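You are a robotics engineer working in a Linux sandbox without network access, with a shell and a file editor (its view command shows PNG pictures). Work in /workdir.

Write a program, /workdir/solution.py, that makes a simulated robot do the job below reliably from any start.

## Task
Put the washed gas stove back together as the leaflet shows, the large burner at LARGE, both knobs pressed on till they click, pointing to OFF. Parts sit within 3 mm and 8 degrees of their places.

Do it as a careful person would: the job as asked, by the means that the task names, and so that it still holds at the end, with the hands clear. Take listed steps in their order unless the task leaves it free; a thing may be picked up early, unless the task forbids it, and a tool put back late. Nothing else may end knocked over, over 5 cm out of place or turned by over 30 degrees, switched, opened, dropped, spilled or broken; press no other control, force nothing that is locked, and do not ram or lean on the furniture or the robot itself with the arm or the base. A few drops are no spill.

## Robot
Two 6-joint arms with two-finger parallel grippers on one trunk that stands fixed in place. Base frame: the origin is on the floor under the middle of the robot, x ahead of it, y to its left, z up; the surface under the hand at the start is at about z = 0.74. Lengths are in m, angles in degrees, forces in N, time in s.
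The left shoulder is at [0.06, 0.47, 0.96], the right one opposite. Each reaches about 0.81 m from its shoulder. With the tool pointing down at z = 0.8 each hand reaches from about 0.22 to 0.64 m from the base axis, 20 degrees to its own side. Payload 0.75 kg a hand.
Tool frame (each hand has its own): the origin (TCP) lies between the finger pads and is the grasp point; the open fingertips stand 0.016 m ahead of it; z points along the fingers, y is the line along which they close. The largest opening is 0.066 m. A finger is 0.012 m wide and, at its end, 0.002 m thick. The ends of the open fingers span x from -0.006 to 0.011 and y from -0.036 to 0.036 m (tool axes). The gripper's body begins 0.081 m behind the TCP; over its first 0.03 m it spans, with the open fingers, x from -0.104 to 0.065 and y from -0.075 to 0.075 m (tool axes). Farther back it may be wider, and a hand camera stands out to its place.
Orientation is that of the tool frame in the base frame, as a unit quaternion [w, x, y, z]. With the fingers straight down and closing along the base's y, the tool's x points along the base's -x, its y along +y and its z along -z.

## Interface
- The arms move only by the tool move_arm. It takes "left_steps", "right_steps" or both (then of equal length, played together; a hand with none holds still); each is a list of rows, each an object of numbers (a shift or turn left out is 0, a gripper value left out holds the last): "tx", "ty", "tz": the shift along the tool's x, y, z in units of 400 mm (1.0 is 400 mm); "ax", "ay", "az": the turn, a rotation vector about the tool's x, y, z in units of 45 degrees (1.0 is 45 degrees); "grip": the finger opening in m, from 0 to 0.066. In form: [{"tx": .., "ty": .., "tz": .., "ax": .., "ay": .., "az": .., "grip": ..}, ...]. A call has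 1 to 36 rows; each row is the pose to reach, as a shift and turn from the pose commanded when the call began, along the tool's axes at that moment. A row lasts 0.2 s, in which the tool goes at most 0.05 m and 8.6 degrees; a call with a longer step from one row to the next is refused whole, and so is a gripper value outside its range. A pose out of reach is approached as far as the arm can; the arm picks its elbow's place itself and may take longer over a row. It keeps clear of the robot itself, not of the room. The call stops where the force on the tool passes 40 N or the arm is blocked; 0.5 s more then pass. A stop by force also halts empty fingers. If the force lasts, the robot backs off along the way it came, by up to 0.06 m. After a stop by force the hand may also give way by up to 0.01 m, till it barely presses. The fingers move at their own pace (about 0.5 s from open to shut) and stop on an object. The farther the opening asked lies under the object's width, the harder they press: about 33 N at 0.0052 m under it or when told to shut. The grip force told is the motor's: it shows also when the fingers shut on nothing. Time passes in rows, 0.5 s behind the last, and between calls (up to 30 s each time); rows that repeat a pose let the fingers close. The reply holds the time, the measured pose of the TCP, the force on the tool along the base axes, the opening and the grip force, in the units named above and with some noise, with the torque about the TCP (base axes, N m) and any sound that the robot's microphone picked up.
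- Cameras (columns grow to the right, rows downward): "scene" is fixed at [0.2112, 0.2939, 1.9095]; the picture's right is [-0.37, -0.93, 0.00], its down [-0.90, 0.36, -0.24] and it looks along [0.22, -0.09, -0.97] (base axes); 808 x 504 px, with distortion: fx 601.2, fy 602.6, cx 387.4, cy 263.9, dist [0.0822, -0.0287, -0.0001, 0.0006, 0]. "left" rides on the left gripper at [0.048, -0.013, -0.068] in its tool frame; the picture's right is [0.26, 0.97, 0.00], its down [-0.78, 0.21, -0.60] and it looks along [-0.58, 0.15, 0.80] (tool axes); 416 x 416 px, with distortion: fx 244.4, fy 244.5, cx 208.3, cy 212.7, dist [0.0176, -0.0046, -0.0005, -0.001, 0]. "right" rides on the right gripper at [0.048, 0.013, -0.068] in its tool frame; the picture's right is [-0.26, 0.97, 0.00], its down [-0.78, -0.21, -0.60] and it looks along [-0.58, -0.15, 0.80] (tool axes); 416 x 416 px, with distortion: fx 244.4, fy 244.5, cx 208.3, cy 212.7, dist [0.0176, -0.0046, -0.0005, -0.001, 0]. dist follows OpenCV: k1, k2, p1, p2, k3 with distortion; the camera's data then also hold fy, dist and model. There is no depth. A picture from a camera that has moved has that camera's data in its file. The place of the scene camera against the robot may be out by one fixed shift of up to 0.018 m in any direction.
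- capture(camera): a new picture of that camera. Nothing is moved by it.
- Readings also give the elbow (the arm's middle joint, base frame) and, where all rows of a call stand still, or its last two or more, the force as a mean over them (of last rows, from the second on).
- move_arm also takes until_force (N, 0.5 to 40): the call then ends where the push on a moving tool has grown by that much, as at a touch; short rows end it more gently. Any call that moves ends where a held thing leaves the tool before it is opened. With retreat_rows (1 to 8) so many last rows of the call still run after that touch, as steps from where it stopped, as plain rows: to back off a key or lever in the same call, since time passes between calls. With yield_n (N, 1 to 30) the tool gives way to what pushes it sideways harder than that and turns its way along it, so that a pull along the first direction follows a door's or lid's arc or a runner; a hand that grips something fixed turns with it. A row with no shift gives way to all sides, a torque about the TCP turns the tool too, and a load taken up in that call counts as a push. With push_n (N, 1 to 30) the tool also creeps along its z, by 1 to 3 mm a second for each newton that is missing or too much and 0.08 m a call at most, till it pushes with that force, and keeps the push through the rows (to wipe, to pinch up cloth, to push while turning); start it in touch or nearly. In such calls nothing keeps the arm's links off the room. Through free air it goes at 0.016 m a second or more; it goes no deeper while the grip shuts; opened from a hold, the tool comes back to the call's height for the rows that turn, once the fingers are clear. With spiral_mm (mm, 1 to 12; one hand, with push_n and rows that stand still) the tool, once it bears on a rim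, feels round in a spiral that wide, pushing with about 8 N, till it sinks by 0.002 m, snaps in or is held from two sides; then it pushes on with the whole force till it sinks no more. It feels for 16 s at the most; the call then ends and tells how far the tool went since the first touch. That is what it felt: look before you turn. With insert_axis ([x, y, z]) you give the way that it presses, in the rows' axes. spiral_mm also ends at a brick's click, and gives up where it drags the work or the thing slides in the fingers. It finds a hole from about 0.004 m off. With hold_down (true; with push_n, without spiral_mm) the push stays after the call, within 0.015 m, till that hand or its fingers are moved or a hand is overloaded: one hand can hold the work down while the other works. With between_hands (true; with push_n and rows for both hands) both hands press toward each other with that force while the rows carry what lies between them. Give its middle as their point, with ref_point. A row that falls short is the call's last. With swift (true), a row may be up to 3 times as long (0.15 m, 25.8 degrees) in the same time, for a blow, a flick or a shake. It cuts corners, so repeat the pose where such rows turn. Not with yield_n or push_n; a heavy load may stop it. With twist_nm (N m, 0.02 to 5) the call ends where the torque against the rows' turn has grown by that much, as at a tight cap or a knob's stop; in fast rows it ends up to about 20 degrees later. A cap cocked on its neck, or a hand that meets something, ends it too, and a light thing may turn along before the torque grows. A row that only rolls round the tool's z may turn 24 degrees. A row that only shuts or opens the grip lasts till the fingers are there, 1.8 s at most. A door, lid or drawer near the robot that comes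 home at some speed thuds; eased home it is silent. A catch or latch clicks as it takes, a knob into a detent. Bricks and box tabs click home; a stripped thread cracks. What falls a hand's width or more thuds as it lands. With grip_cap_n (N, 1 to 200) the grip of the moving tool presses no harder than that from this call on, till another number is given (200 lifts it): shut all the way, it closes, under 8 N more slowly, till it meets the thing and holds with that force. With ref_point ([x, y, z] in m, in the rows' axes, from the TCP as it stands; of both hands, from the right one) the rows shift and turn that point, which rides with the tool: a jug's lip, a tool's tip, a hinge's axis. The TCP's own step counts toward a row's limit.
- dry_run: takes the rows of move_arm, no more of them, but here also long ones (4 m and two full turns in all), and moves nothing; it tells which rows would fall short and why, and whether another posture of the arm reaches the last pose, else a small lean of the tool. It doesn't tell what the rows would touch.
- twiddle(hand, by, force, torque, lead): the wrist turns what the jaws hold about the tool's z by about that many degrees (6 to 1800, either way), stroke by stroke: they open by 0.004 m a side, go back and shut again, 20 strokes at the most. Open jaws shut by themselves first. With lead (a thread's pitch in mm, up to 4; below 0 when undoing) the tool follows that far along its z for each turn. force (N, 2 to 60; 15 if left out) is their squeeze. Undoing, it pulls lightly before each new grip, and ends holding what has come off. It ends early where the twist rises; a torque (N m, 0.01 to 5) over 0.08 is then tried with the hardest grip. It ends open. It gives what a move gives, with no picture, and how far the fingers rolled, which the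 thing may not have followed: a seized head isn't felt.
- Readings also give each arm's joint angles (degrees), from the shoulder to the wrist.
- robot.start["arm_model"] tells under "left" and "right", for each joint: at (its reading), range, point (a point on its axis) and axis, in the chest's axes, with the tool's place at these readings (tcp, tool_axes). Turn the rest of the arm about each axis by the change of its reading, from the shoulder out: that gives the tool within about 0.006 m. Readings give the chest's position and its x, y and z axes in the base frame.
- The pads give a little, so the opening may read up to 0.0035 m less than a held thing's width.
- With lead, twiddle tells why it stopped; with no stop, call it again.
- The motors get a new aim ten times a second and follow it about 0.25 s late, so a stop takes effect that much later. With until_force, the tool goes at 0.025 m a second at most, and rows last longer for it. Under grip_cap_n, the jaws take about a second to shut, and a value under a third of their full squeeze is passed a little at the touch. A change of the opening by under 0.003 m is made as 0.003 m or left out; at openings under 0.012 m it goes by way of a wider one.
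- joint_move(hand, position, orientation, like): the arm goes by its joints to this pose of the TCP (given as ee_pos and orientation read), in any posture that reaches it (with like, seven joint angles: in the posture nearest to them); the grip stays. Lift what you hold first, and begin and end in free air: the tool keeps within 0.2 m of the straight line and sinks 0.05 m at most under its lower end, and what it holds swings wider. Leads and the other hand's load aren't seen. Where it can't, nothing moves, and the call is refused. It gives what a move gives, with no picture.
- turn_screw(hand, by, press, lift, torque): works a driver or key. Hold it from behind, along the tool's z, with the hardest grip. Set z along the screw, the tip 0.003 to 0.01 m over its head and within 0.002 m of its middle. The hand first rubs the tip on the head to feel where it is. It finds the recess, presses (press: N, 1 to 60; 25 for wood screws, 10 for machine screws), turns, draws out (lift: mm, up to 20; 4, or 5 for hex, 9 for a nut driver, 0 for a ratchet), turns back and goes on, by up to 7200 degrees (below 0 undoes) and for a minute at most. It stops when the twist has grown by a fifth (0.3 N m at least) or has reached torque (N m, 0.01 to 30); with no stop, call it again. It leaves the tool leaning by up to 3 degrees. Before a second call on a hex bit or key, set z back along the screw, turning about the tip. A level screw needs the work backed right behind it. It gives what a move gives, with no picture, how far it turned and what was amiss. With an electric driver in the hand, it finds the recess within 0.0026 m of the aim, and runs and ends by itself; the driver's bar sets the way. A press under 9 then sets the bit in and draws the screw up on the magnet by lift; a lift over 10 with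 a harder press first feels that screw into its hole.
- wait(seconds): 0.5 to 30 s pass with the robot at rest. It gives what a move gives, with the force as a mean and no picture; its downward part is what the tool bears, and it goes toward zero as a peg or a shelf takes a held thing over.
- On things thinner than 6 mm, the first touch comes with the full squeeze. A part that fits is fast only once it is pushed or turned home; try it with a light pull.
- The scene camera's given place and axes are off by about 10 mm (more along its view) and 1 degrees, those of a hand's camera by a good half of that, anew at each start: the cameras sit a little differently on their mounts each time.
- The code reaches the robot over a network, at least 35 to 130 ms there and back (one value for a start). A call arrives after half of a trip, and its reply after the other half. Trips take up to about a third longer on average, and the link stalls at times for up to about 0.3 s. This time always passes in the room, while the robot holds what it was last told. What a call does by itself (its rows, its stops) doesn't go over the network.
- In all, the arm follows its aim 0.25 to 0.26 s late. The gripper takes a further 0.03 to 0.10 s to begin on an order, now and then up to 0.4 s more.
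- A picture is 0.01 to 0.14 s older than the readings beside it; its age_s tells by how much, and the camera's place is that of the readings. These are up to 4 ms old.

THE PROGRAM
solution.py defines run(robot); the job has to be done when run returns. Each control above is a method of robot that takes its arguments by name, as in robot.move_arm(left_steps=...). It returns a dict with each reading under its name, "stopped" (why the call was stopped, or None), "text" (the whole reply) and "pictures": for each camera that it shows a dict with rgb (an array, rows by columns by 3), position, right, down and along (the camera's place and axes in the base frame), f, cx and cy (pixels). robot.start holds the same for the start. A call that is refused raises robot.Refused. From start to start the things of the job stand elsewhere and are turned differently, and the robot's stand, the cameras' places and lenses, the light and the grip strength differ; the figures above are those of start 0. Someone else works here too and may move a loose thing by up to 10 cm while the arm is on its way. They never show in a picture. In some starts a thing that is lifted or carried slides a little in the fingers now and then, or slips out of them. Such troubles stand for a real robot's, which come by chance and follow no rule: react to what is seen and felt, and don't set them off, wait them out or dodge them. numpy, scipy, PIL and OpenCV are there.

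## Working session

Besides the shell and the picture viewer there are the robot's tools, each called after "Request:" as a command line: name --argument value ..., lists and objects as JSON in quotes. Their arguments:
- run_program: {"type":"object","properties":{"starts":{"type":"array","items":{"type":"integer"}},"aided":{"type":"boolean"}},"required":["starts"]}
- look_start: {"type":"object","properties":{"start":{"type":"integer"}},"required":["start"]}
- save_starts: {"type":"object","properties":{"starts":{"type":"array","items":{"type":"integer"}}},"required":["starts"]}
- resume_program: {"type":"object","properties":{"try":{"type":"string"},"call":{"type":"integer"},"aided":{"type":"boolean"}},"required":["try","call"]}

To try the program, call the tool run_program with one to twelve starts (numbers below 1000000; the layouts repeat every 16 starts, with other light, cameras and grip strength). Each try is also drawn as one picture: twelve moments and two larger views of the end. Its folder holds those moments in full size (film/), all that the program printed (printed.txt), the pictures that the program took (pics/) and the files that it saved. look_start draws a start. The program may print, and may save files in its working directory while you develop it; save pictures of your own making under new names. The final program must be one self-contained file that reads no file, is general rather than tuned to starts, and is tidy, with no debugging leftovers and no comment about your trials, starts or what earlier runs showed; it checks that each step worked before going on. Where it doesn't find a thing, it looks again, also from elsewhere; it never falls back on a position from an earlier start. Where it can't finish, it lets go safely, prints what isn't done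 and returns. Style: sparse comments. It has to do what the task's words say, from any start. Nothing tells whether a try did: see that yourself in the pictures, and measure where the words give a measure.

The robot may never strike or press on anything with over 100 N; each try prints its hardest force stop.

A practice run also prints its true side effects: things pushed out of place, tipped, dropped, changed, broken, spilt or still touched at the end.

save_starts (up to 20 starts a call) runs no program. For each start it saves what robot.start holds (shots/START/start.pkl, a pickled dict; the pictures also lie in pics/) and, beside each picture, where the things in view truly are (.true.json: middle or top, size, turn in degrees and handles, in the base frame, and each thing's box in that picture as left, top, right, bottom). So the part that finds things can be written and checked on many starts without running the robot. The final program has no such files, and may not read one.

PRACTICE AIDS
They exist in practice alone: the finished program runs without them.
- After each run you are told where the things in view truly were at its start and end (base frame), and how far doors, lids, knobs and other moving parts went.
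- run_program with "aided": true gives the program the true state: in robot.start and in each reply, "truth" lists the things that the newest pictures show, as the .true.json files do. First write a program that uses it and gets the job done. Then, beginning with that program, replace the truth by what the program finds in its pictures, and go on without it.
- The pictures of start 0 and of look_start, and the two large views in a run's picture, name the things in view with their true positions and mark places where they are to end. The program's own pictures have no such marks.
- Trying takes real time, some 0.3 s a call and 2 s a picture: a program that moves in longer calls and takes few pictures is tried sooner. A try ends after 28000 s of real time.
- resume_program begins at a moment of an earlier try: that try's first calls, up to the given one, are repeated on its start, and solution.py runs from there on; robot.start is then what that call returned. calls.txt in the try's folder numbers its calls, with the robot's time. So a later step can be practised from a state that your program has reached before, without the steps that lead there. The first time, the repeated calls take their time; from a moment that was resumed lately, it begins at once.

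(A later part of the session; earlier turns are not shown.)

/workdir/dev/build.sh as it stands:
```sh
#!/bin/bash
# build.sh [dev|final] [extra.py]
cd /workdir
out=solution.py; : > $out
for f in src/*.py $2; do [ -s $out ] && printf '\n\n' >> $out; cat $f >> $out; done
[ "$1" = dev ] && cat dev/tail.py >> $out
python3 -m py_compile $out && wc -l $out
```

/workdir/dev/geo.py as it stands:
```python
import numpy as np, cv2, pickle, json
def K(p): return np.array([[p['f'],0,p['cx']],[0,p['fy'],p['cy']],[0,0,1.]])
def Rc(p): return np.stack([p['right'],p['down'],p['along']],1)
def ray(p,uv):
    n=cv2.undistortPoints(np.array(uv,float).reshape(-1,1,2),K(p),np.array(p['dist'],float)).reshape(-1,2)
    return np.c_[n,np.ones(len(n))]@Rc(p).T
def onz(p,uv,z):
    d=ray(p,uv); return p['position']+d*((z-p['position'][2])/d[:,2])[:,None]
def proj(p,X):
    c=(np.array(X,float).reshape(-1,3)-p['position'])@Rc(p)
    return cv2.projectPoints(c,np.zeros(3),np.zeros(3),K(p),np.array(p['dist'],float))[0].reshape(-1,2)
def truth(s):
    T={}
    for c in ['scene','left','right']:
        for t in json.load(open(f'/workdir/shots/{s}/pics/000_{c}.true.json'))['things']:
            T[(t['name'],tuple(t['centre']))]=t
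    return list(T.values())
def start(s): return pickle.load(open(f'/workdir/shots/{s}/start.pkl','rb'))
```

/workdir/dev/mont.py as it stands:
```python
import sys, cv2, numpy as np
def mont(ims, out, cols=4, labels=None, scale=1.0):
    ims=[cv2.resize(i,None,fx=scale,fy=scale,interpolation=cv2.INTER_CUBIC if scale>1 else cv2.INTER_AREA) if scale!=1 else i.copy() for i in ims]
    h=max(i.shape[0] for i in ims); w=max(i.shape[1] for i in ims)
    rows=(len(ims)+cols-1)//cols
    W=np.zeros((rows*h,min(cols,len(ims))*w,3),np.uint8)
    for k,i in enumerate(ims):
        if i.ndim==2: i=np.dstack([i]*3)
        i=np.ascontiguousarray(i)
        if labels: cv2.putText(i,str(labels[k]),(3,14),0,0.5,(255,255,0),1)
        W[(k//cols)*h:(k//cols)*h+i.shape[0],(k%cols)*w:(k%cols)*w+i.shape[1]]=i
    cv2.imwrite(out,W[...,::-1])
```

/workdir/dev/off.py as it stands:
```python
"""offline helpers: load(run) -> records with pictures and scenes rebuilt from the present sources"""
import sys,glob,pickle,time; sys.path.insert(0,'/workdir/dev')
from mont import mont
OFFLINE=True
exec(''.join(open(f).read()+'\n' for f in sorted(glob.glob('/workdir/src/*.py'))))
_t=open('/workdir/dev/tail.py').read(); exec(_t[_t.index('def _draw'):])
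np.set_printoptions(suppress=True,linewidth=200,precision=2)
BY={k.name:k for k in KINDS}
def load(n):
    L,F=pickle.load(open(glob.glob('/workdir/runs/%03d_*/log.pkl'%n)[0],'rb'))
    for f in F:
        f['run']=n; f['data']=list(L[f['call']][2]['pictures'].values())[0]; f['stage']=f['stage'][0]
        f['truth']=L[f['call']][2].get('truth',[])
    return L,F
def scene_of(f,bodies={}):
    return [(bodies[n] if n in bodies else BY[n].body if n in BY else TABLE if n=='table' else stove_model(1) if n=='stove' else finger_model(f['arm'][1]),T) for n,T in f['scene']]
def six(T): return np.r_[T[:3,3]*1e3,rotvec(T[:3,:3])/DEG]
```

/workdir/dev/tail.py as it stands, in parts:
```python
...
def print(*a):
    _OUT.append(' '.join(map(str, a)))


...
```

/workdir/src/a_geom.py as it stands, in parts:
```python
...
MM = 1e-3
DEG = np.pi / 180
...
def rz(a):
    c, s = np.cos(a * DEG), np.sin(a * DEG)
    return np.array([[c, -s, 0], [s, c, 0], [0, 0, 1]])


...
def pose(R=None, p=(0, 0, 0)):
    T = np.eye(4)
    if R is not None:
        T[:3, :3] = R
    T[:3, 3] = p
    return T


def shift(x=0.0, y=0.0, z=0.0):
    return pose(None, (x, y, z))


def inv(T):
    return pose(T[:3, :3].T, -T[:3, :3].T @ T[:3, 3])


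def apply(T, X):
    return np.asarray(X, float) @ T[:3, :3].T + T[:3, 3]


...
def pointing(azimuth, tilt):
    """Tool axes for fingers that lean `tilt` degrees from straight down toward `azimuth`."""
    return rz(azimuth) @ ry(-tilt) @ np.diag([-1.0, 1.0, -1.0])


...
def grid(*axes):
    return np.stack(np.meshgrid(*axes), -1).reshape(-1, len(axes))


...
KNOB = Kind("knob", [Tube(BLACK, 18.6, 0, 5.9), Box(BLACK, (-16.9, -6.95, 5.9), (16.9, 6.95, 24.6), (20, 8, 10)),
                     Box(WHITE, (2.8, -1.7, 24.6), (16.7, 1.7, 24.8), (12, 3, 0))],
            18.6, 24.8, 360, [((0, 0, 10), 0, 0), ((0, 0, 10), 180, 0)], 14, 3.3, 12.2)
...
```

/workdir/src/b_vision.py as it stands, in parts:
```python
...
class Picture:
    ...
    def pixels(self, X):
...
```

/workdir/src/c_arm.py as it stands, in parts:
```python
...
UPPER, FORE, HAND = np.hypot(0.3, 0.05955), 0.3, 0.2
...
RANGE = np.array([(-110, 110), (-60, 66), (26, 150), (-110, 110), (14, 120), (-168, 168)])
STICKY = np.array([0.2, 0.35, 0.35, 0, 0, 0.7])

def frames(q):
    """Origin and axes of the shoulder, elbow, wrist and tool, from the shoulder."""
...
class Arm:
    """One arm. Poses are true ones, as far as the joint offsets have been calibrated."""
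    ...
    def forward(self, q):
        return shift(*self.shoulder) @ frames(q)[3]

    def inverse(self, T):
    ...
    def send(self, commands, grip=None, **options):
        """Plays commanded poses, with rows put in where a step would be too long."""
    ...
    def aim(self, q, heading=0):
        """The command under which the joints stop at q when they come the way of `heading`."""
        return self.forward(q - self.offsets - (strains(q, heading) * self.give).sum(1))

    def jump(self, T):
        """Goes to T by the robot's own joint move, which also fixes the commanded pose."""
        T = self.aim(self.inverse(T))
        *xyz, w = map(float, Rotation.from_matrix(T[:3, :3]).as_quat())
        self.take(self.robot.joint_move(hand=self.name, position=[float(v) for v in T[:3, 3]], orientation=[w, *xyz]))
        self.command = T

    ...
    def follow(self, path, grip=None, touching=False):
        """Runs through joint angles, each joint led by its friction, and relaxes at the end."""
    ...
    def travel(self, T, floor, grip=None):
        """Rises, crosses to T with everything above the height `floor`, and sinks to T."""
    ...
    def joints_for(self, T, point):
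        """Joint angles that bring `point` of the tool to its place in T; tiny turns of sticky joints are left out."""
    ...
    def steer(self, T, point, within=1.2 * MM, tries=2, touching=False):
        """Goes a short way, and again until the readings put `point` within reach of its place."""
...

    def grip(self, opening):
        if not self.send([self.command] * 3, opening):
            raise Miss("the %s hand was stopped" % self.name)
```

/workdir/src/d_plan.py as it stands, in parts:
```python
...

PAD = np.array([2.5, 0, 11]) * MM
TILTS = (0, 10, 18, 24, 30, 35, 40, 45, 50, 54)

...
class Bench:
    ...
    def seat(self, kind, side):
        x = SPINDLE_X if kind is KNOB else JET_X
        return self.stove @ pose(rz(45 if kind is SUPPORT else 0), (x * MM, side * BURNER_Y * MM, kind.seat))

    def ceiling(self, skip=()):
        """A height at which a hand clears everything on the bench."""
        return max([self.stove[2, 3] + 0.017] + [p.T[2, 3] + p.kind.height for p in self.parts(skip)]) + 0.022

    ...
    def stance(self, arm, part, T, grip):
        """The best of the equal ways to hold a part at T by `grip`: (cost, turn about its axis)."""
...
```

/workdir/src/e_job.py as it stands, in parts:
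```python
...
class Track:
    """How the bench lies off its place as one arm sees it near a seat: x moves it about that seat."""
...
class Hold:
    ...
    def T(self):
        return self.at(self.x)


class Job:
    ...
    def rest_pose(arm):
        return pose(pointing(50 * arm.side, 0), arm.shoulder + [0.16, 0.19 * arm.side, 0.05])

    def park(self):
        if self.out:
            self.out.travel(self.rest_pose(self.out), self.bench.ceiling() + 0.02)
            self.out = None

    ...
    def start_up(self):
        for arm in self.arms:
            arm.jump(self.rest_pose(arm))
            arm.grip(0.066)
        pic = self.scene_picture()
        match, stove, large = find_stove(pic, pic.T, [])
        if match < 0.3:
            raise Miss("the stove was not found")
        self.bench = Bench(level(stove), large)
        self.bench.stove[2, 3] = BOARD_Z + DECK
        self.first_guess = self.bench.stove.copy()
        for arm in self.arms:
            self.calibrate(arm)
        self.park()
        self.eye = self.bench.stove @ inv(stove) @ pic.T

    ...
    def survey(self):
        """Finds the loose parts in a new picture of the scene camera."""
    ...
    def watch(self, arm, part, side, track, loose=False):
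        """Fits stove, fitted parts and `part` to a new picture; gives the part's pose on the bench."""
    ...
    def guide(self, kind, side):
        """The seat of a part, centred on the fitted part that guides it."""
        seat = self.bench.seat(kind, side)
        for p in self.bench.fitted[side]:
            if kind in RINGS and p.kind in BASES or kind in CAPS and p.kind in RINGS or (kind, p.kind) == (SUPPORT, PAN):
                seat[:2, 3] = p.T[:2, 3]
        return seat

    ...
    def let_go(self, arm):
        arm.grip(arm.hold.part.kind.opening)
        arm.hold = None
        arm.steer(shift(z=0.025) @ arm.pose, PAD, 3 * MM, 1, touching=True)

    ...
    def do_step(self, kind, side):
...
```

View /workdir/tmp/a.png

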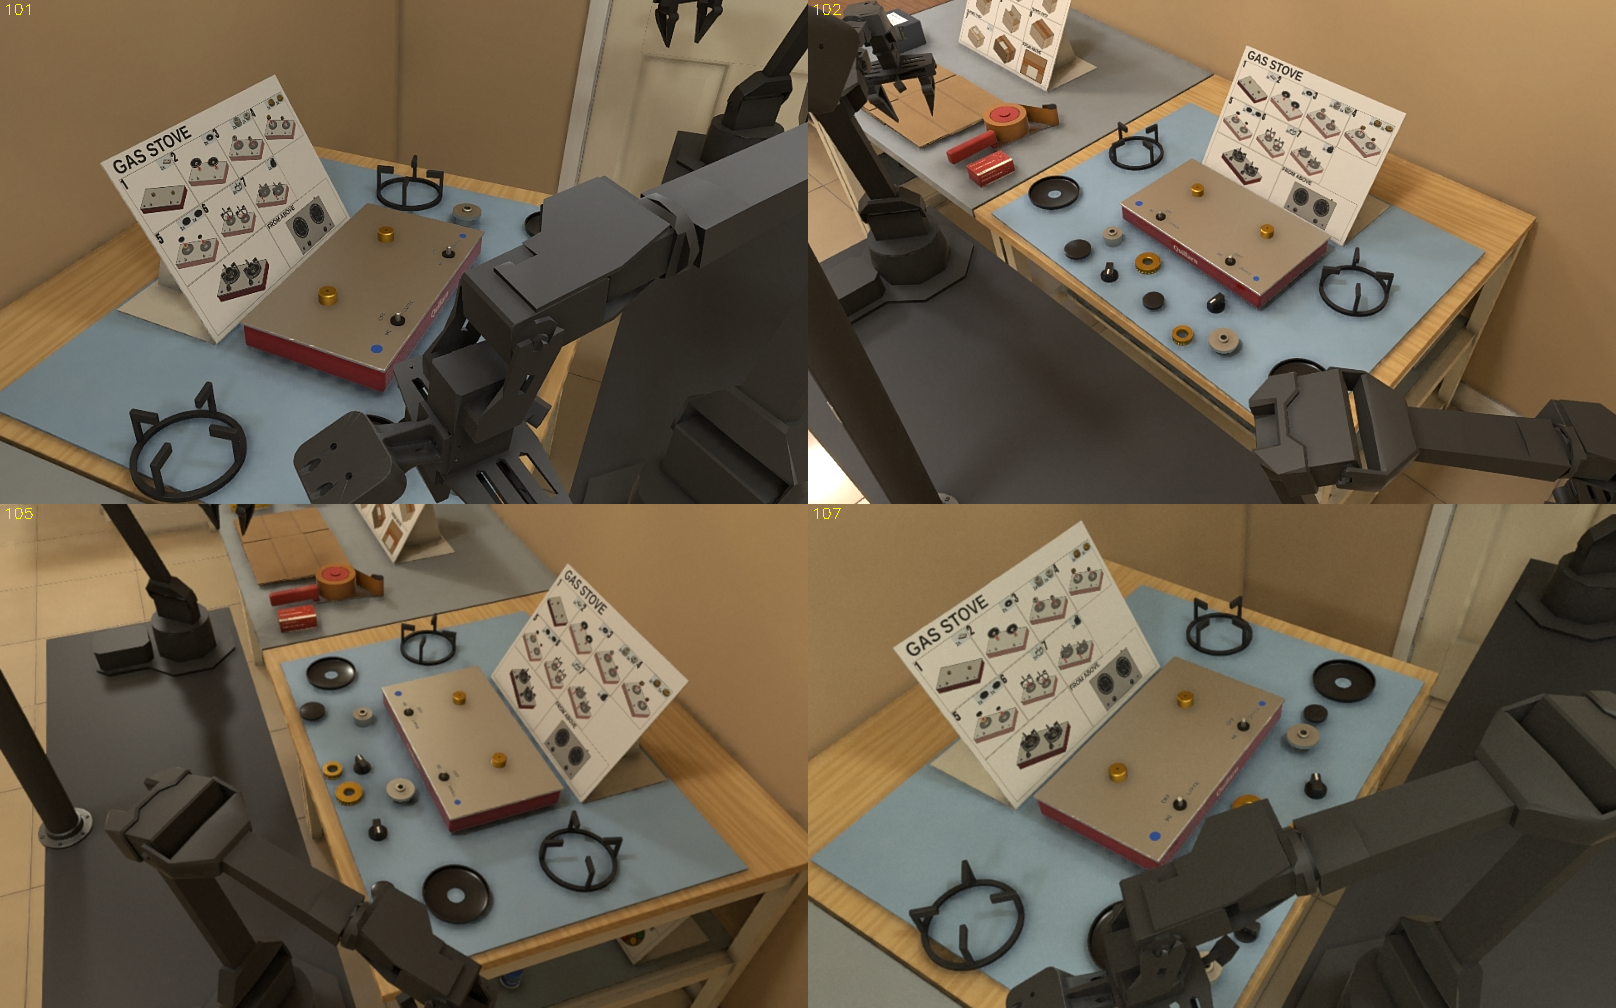

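```bash
cd /workdir; python3 - <<'EOF'
import sys,pickle,glob; sys.path.insert(0,'dev')
from off import *
import geo
P=[(s,geo.start(s)['pictures']['scene']) for s in list(range(17))+[19,23,35]]+[(s,pickle.load(open(f'runs/017_start{s}/parked.pkl','rb'))['pictures']['scene']) for s in range(96,108)]
for s,d in sorted(P,key=lambda p:p[1]['position'][1]): print(s,np.round(d['position'],2),'f %.0f'%d['f'],end=' | ')
print(); print(geo.start(0)['arm_model']['left'])
EOF
```

```text
105 [ 0.09 -0.92  1.79] f 690 | 102 [-0.31 -0.57  1.78] f 690 | 8 [ 0.1  -0.13  2.23] f 690 | 5 [ 0.1  -0.12  1.85] f 510 | 98 [-0.07 -0.07  2.19] f 690 | 99 [ 0.2  -0.04  2.23] f 690 | 100 [-0.1  -0.01  2.19] f 690 | 4 [0.15 0.   1.9 ] f 610 | 96 [0.05 0.02 1.86] f 629 | 104 [-0.03  0.02  2.21] f 690 | 6 [0.25 0.09 1.92] f 548 | 1 [0.25 0.13 1.91] f 501 | 106 [0.15 0.14 2.25] f 690 | 9 [0.17 0.14 1.88] f 631 | 19 [0.3  0.15 1.91] f 569 | 16 [0.21 0.16 1.92] f 594 | 23 [0.19 0.16 1.94] f 603 | 10 [0.3  0.18 1.93] f 564 | 15 [0.26 0.22 1.91] f 548 | 13 [0.16 0.27 2.23] f 690 | 97 [-0.08  0.27  2.18] f 690 | 0 [0.21 0.29 1.91] f 601 | 14 [0.02 0.3  2.16] f 690 | 2 [0.22 0.3  1.91] f 673 | 11 [0.12 0.34 1.83] f 653 | 35 [0.35 0.35 1.9 ] f 621 | 3 [0.17 0.39 2.22] f 690 | 103 [0.2  0.5  1.88] f 675 | 107 [0.09 0.83 1.58] f 664 | 12 [-0.07  0.87  1.96] f 690 | 7 [0.15 0.94 1.53] f 666 | 101 [0.14 0.96 1.42] f 690 | 
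{'at': [16.42, 12.32, 0.01, 82.4, 0.02, 86.62, 16.23], 'range': [[-175.0, 175.0], [-104.0, 70.0], [0.0, 0.0], [2.0, 178.0], [-175.0, 175.0], [-105.0, 126.0], [-175.0, 175.0]], 'point': [[0.06, 0.47, -0.048], [0.06, 0.47, 0.0], [0.06, 0.47, 0.0], [0.1772, 0.4355, 0.2804], [0.3684, 0.3791, 0.264], [0.464, 0.3509, 0.2557], [0.4616, 0.3516, 0.151]], 'axis': [[0.0, 0.0, -1.0], [0.2827, 0.9592, 0.0], [0.0, 0.0, 0.0], [0.2827, 0.9592, 0.0], [-0.956, 0.2818, 0.0822], [0.2827, 0.9592, -0.0003], [0.0223, -0.0063, 0.9997]], 'slides': [False, False, False, False, False, False, False], 'tcp': [0.4596, 0.3522, 0.056], 'tool_axes': [[-0.9998, 0.0025, 0.0215], [0.0027, 1.0, 0.0062], [-0.0215, 0.0063, -0.9997]]}
```

```bash
cd /workdir; cat > tmp/rest.py <<'EOF'
import sys,pickle,glob; sys.path.insert(0,'dev')
from off import *
import geo
P=[(s,geo.start(s)['pictures']['scene']) for s in list(range(17))+[19,23,35]]+[(s,pickle.load(open(f'runs/017_start{s}/parked.pkl','rb'))['pictures']['scene']) for s in range(96,108)]
class Rb: start=geo.start(0)
arms=[Arm(Rb,'left'),Arm(Rb,'right')]
G=np.c_[grid(np.arange(0.26,0.75,0.02),np.arange(-0.36,0.6,0.02)),np.full(25*48,0.75)]
def balls(arm,T):
    q=arm.inverse(T); F=[shift(*arm.shoulder)@f for f in frames(q)]
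    B=[(F[0][:3,3]+(F[1]-F[0])[:3,3]*f,0.055) for f in np.linspace(0,1,8)]+[(F[1][:3,3]+(F[2]-F[1])[:3,3]*f,0.05) for f in np.linspace(0,1,8)]
    B+=[(apply(T,[0,0,z]),r) for z,r in ((-0.2,0.05),(-0.15,0.05),(-0.1,0.085),(-0.05,0.05),(0,0.04))]+[(apply(T,[-0.09,0,-0.11]),0.04)]
    return B,q
for az,r,z,tilt in [(50,.25,.05,0),(70,.25,.05,0),(90,.25,.05,0),(105,.25,.05,0),(90,.3,.0,0),(105,.3,0,0),(105,.33,0,0),(120,.3,0,0)]:
    out=[]
    for s,d in P:
        c=np.array(d['position']); D=G-c; D/=np.linalg.norm(D,axis=1)[:,None]; hid=np.zeros(len(G),bool)
        for a in arms:
            B,q=balls(a,pose(pointing(az*a.side,tilt),a.shoulder+rz(az*a.side)@[r,0,z]))
            for b,rad in B: hid|=np.linalg.norm(np.cross(D,b-c),axis=1)<rad
        if hid.any(): out.append('%d:%.0f%%'%(s,hid.mean()*100))
    print(az,r,z,q.round(),' '.join(out))
EOF
python3 tmp/rest.py
```

```text
50 0.25 0.05 [-50. -20. 120.  -0.  80.   0.] 7:26% 12:13% 101:56% 102:9% 105:2% 107:21%
70 0.25 0.05 [-70. -20. 120.   0.  80.   0.] 7:2% 12:5% 101:10% 102:10% 107:4%
90 0.25 0.05 [-90. -20. 120.   0.  80.   0.] 102:11%
105 0.25 0.05 [-105.  -20.  120.   -0.   80.    0.] 12:0% 102:11%
90 0.3 0.0 [-90.  -8. 118.   0.  69.  -0.] 102:4%
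105 0.3 0 [-105.   -8.  118.   -0.   69.    0.] 102:4%
105 0.33 0 [-105.   -2.  112.   -0.   70.    0.] 102:1%
120 0.3 0 [-120.   -8.  118.   -0.   69.   -0.] 102:4%
```

```bash
cd /workdir; python3 - <<'EOF'
import sys,pickle,glob; sys.path.insert(0,'dev')
from off import *
d=pickle.load(open('runs/017_start107/parked.pkl','rb'))['pictures']['scene']; pic=Picture(d)
im=(255*(pic.rgb/255.)**0.6).astype(np.uint8).copy()
for y in (-0.8,-1.0,-1.2,-1.4):
    X=np.c_[np.linspace(0,1.2,60),np.full(60,y),np.zeros(60)]
    uv=pic.pixels(apply(inv(pic.T),X))
    for u,v in uv: cv2.circle(im,(int(u),int(v)),1,(255,0,0),-1)
    k=np.argmin(np.abs(uv[:,0]-720)); cv2.putText(im,str(y),tuple(int(a) for a in uv[k]),0,0.4,(255,255,0))
cv2.imwrite('tmp/a.png',cv2.resize(im[:260,480:,::-1],None,fx=2,fy=2))
EOF
```

```text
(no output)
```

View /workdir/tmp/a.png

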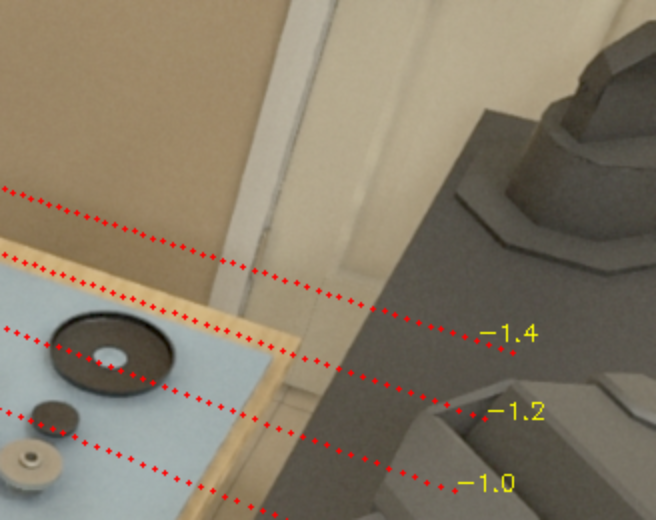

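```bash
cd /workdir; python3 - <<'EOF'
s=open('src/e_job.py').read()
s=s.replace("return pose(pointing(50 * arm.side, 0), arm.shoulder + [0.16, 0.19 * arm.side, 0.05])","return pose(pointing(90 * arm.side, 0), arm.shoulder + [0, 0.28 * arm.side, 0.03])")
s=s.replace("""            arm.jump(self.rest_pose(arm))
            arm.grip(0.066)
""","""            arm.jump(shift(z=0.02) @ arm.pose)
            arm.travel(self.rest_pose(arm), 0.93, 0.066)
""")
open('src/e_job.py','w').write(s)
s=open('src/c_arm.py').read()
s=s.replace('''    def grip(self, opening):''','''    def feel(self, T, point, radius, turns=4):
        """Goes a short way while the wrist leads the fingertips round a widening spiral."""
        start, q, f = self.q, self.joints_for(T, point), np.linspace(0, 1, 8 * turns + 1)[1:]
        path = start + np.outer(f, q - start)
        swing = np.minimum(np.minimum(1.3 * f, 8 * (1 - f)), 1) * radius / HAND / DEG * np.exp(2j * np.pi * turns * f)
        path[:, 3] += swing.real / np.sin(q[4] * DEG)
        path[:, 4] += swing.imag
        self.follow(path, touching=True)

    def push(self, q, force):
        """Presses straight down where the joints stand at q."""
        tip = apply(self.forward(q), PAD)
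        torque = np.array([(tip - apply(self.forward(q + 0.01 * e), PAD))[2] for e in np.eye(6)]) / (0.01 * DEG) * force
        return self.send([self.aim(q + SOFTNESS * torque, np.clip(torque, -1, 1))] * 3)

    def grip(self, opening):''')
s=s.replace("STICKY = np.array([0.2, 0.35, 0.35, 0, 0, 0.7])","""# For each joint, the least turn that it follows, and how far it gives for each N m, in degrees.
STICKY = np.array([0.2, 0.35, 0.35, 0, 0, 0.7])
SOFTNESS = np.array([0.2, 0.21, 0.6, 1.0, 0.7, 1.0])
PAD = np.array([2.5, 0, 11]) * MM""")
open('src/c_arm.py','w').write(s)
s=open('src/d_plan.py').read()
s=s.replace("PAD = np.array([2.5, 0, 11]) * MM\n","")
open('src/d_plan.py','w').write(s)
EOF
cat > tmp/exp5.py <<'EOF'
def fit_part(self, arm, part, side):
    bench, kind, hold, track = self.bench, part.kind, arm.hold, Track(self.bench.seat(part.kind, side))
    turn = pose(rz(bench.stance(arm, part, self.guide(kind, side), inv(hold.T))[1]))
    def at(height, aside=(0, 0)): return track.error @ self.guide(kind, side) @ turn @ shift(*aside, height) @ inv(hold.T)
    def go(height, aside=(0, 0), **options): arm.steer(at(height, aside), hold.T[:3, 3], **options)
    def offset(loose=False):
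        part.T = self.watch(arm, part, side, track, loose)
        return inv(self.guide(kind, side) @ turn) @ part.T
    def felt(): return (inv(track.error @ self.guide(kind, side)) @ arm.pose @ hold.T)[:3, 3] * 1e3
    def F(): return np.array(arm.reply[arm.name + '_contact_force'])
    arm.travel(shift(z=kind.entry + 0.035) @ self.guide(kind, side) @ turn @ inv(hold.T), bench.ceiling([part]))
    offset(True); go(kind.entry + 0.016, tries=1); offset(True)
    for name in ('straight', 'helix', 'builtin'):
        go(kind.entry + 4 * MM); offset(True)
        for aside in np.array([(0, 0), (2, 0), (-2, 0), (0, 2), (0, -2), (1, 0), (-1, 0), (0, 1), (0, -1)][:5 if name == 'builtin' else 9]) * MM:
            go(kind.entry + 2.5 * MM, aside, within=0.7 * MM, tries=3)
            a = felt(); t0 = arm.reply['clock']
            if name == 'straight': go(kind.entry - 6 * MM, aside, tries=1, touching=True)
            if name == 'helix': arm.feel(at(kind.entry - 6 * MM, aside), hold.T[:3, 3], 2.5 * MM)
            if name == 'builtin':
                down = arm.pose[:3, :3].T @ [0, 0, -1.0]
                arm.send([arm.command] * 5, push_n=9, spiral_mm=3, insert_axis=[float(v) for v in down]); arm.command = arm.read
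            print('   0 trial', name, aside * 1e3, 'from', a, 'to', felt(), 'F', F(), 'IN' if felt()[2] < 9 else '--', '%.0fs' % (arm.reply['clock'] - t0))
            arm.steer(shift(z=kind.entry + 4 * MM - felt()[2] * MM) @ arm.pose, PAD, tries=1, touching=True)
    for _ in range(4):
        go(kind.entry + 4 * MM); offset(True); go(kind.entry + 2.5 * MM, within=0.7 * MM, tries=3)
        arm.feel(at(kind.entry - 7 * MM), hold.T[:3, 3], 2.5 * MM)
        if felt()[2] < 9: break
    offset()
    for force in (6, 10, 14, 18, 22, 26, 30):
        ok = arm.push(arm.q, force)
        print('   0 push', force, felt(), F(), arm.reply.get('heard'), ok)
        if arm.reply.get('heard') or not ok: break
    arm.follow([arm.q], touching=True)
    print('   0 relaxed', felt(), F(), arm.reply.get('heard'))
    offset()
    self.let_go(arm)
    offset()
    part.T = bench.seat(kind, side)
    bench.loose.remove(part)
    bench.fitted[side].append(part)
Job.fit_part = fit_part
def run(robot):
    job = Job(robot)
    job.start_up()
    job.survey()
    for side in (1, -1):
        job.do_step(KNOB, side)
    job.park()
EOF
dev/build.sh dev tmp/exp5.py
```

```text
1447 solution.py
```

Request:
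run_program --starts '[101,107]' --aided true

```text
start 101: the program ran to its end; ended at 867 s after 340 calls; force stops 0; side effects: none; picture: runs/018_start101/film.png
truly, at the start (base frame, m): table-top gas stove middle [0.559, 0.126, 0.782], turned -91.0 degrees; drip pan middle [0.424, 0.429, 0.752], turned -91.0 degrees; large burner base middle [0.503, -0.185, 0.761], turned -119.0 degrees; large flame ring middle [0.388, 0.225, 0.752], turned -110.0 degrees; large burner cap middle [0.323, 0.336, 0.754], turned -91.0 degrees; pan support middle [0.618, 0.517, 0.776], turned -34.0 degrees; drip pan middle [0.336, -0.223, 0.752], turned 161.0 degrees; small burner base middle [0.304, 0.415, 0.761], turned 8.0 degrees; small flame ring middle [0.306, 0.111, 0.752], turned 115.0 degrees; small burner cap middle [0.379, 0.07, 0.754], turned -160.0 degrees; pan support middle [0.646, -0.235, 0.776], turned 59.0 degrees; stove knob middle [0.298, 0.224, 0.758], turned -5.0 degrees; stove knob middle [0.308, -0.013, 0.758], turned 63.0 degrees; blue work board middle [0.583, 0.126, 0.743], turned -91.0 degrees
truly, at the end (base frame, m): table-top gas stove middle [0.559, 0.126, 0.782], turned -91.0 degrees; drip pan middle [0.424, 0.429, 0.752], turned -91.0 degrees; large burner base middle [0.503, -0.185, 0.761], turned -119.0 degrees; large flame ring middle [0.388, 0.225, 0.752], turned -110.0 degrees; large burner cap middle [0.323, 0.336, 0.754], turned -91.0 degrees; pan support middle [0.618, 0.517, 0.776], turned -34.0 degrees; drip pan middle [0.336, -0.223, 0.752], turned 161.0 degrees; small burner base middle [0.304, 0.415, 0.761], turned 8.0 degrees; small flame ring middle [0.306, 0.111, 0.752], turned 115.0 degrees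; small burner cap middle [0.379, 0.07, 0.754], turned -160.0 degrees; pan support middle [0.646, -0.235, 0.776], turned 59.0 degrees; stove knob middle [0.467, 0.228, 0.817], turned -90.0 degrees; stove knob middle [0.463, 0.028, 0.817], turned -90.0 degrees
truly, parts that move: brown carton back bottom flap turns from 90 (shut) to 0 (open) degrees: 0 at the start, 0 to 0 on the way, 0 at the end
   0 trial helix [0. 1.] from [-0.3  1.4 14.9] to [ 0.9 -0.4  2.7] F [ 0.   1.2 -0.1] IN 8s
   0 trial helix [ 0. -1.] from [-0.4 -1.6 13.1] to [ 0.3 -0.4  4.9] F [ 1.2  0.9 -1.2] IN 8s
   0 trial builtin [0. 0.] from [-0.7 -0.  13.9] to [ 1.1  0.4 -0.4] F [-1.5 -0.3  3.9] IN 7s
   0 trial builtin [2. 0.] from [ 3.5  2.3 19.8] to [ 5.3  2.4 12.2] F [-1.1 -1.2  6.5] -- 19s
   0 trial builtin [-2.  0.] from [ 0.6 -0.7  9.6] to [ 0.7  0.  -0.5] F [-2.3 -5.7  9.4] IN 19s
   0 trial builtin [0. 2.] from [-3.6  2.9 12.8] to [-5.1  1.2 12.6] F [-0.7  0.8  7.8] -- 18s
   0 trial builtin [ 0. -2.] from [-0.8 -4.1 13.1] to [ 0.4 -0.2 -0.9] F [-1.9 -2.8 10.1] IN 20s
   0 push 6 [ 0.4 -0.5 -0.6] [ 0.2  2.3 12.8] None True
   0 push 10 [ 0.4 -0.7 -0.6] [ 3.2  4.4 16.4] None True
   0 push 14 [ 0.6 -0.2 -1.5] [ 7.3  9.6 20.9] snap True
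   0 relaxed [ 0.5  0.  -1.5] [ 1.4  3.  -0.4] None
cpu 47 s, pictures 45

start 107: the program ran to its end; ended at 495 s after 201 calls; force stops 0; side effects: none; picture: runs/018_start107/film.png
truly, at the start (base frame, m): table-top gas stove middle [0.547, 0.205, 0.782], turned -90.0 degrees; drip pan middle [0.405, 0.505, 0.752], turned -90.0 degrees; large burner base middle [0.37, 0.039, 0.761], turned -90.0 degrees; large flame ring middle [0.375, 0.222, 0.752], turned -86.0 degrees; large burner cap middle [0.377, 0.339, 0.754], turned -94.0 degrees; pan support middle [0.608, 0.599, 0.776], turned 89.0 degrees; drip pan middle [0.375, -0.149, 0.752], turned -100.0 degrees; small burner base middle [0.292, 0.492, 0.761], turned 4.0 degrees; small flame ring middle [0.284, 0.218, 0.752], turned -108.0 degrees; small burner cap middle [0.38, -0.035, 0.754], turned 116.0 degrees; pan support middle [0.656, -0.157, 0.776], turned -55.0 degrees; stove knob middle [0.277, 0.409, 0.758], turned -85.0 degrees; stove knob middle [0.304, 0.125, 0.758], turned -147.0 degrees; blue work board middle [0.572, 0.206, 0.743], turned -90.0 degrees
truly, at the end (base frame, m): table-top gas stove middle [0.547, 0.205, 0.782], turned -90.0 degrees; drip pan middle [0.405, 0.504, 0.752], turned -90.0 degrees; large burner base middle [0.371, 0.039, 0.761], turned -90.0 degrees; large flame ring middle [0.375, 0.222, 0.752], turned -86.0 degrees; large burner cap middle [0.377, 0.339, 0.754], turned -94.0 degrees; pan support middle [0.608, 0.599, 0.776], turned 89.0 degrees; drip pan middle [0.375, -0.149, 0.752], turned -100.0 degrees; small burner base middle [0.292, 0.492, 0.761], turned 4.0 degrees; small flame ring middle [0.285, 0.218, 0.752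], turned -108.0 degrees; small burner cap middle [0.38, -0.035, 0.754], turned 116.0 degrees; pan support middle [0.656, -0.157, 0.776], turned -55.0 degrees; stove knob middle [0.413, 0.27, 0.764], turned -88.0 degrees; stove knob middle [0.304, 0.125, 0.758], turned -147.0 degrees; blue work board middle [0.572, 0.205, 0.743], turned -90.0 degrees; leaflet middle [0.795, 0.207, 0.879], turned -90.0 degrees
   0 trial builtin [ 0. -2.] from [ 0.  -2.3 15.7] to [ 2.4 -2.6 11.7] F [-2.4  8.6  6.1] -- 18s
   0 push 6 [-18.9 -26.5  -3.1] [-0.1 -0.2  1.3] None True
   0 push 10 [-20.7 -27.3  -4.1] [ 5.7  1.8 12.3] None True
   0 push 14 [-21.6 -27.8  -4.2] [ 7.2  2.1 19.2] None True
   0 push 18 [-22.6 -27.8  -4.3] [10.4  2.  22.2] None True
   0 push 22 [-23.  -27.9  -4.4] [11.4  0.7 24.8] None True
   0 push 26 [-24.6 -28.3  -5.2] [12.5 -0.1 30.2] None True
   0 push 30 [-28.2 -28.3  -7.1] [10.8 -1.  35. ] None True
   0 relaxed [-33.8 -39.   -6. ] [-1.8  0.5 -0.7] None
201   MISS watch the knob is not where it should be m 0.03/140 0.78/145
Traceback (most recent call last):
  File "solution.py", line 1422, in run
    _run(_Rec(robot))
    ~~~~^^^^^^^^^^^^^
  File "solution.py", line 1314, in run
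    job.do_step(KNOB, side)
    ~~~~~~~~~
cpu 37 s, pictures 33
```

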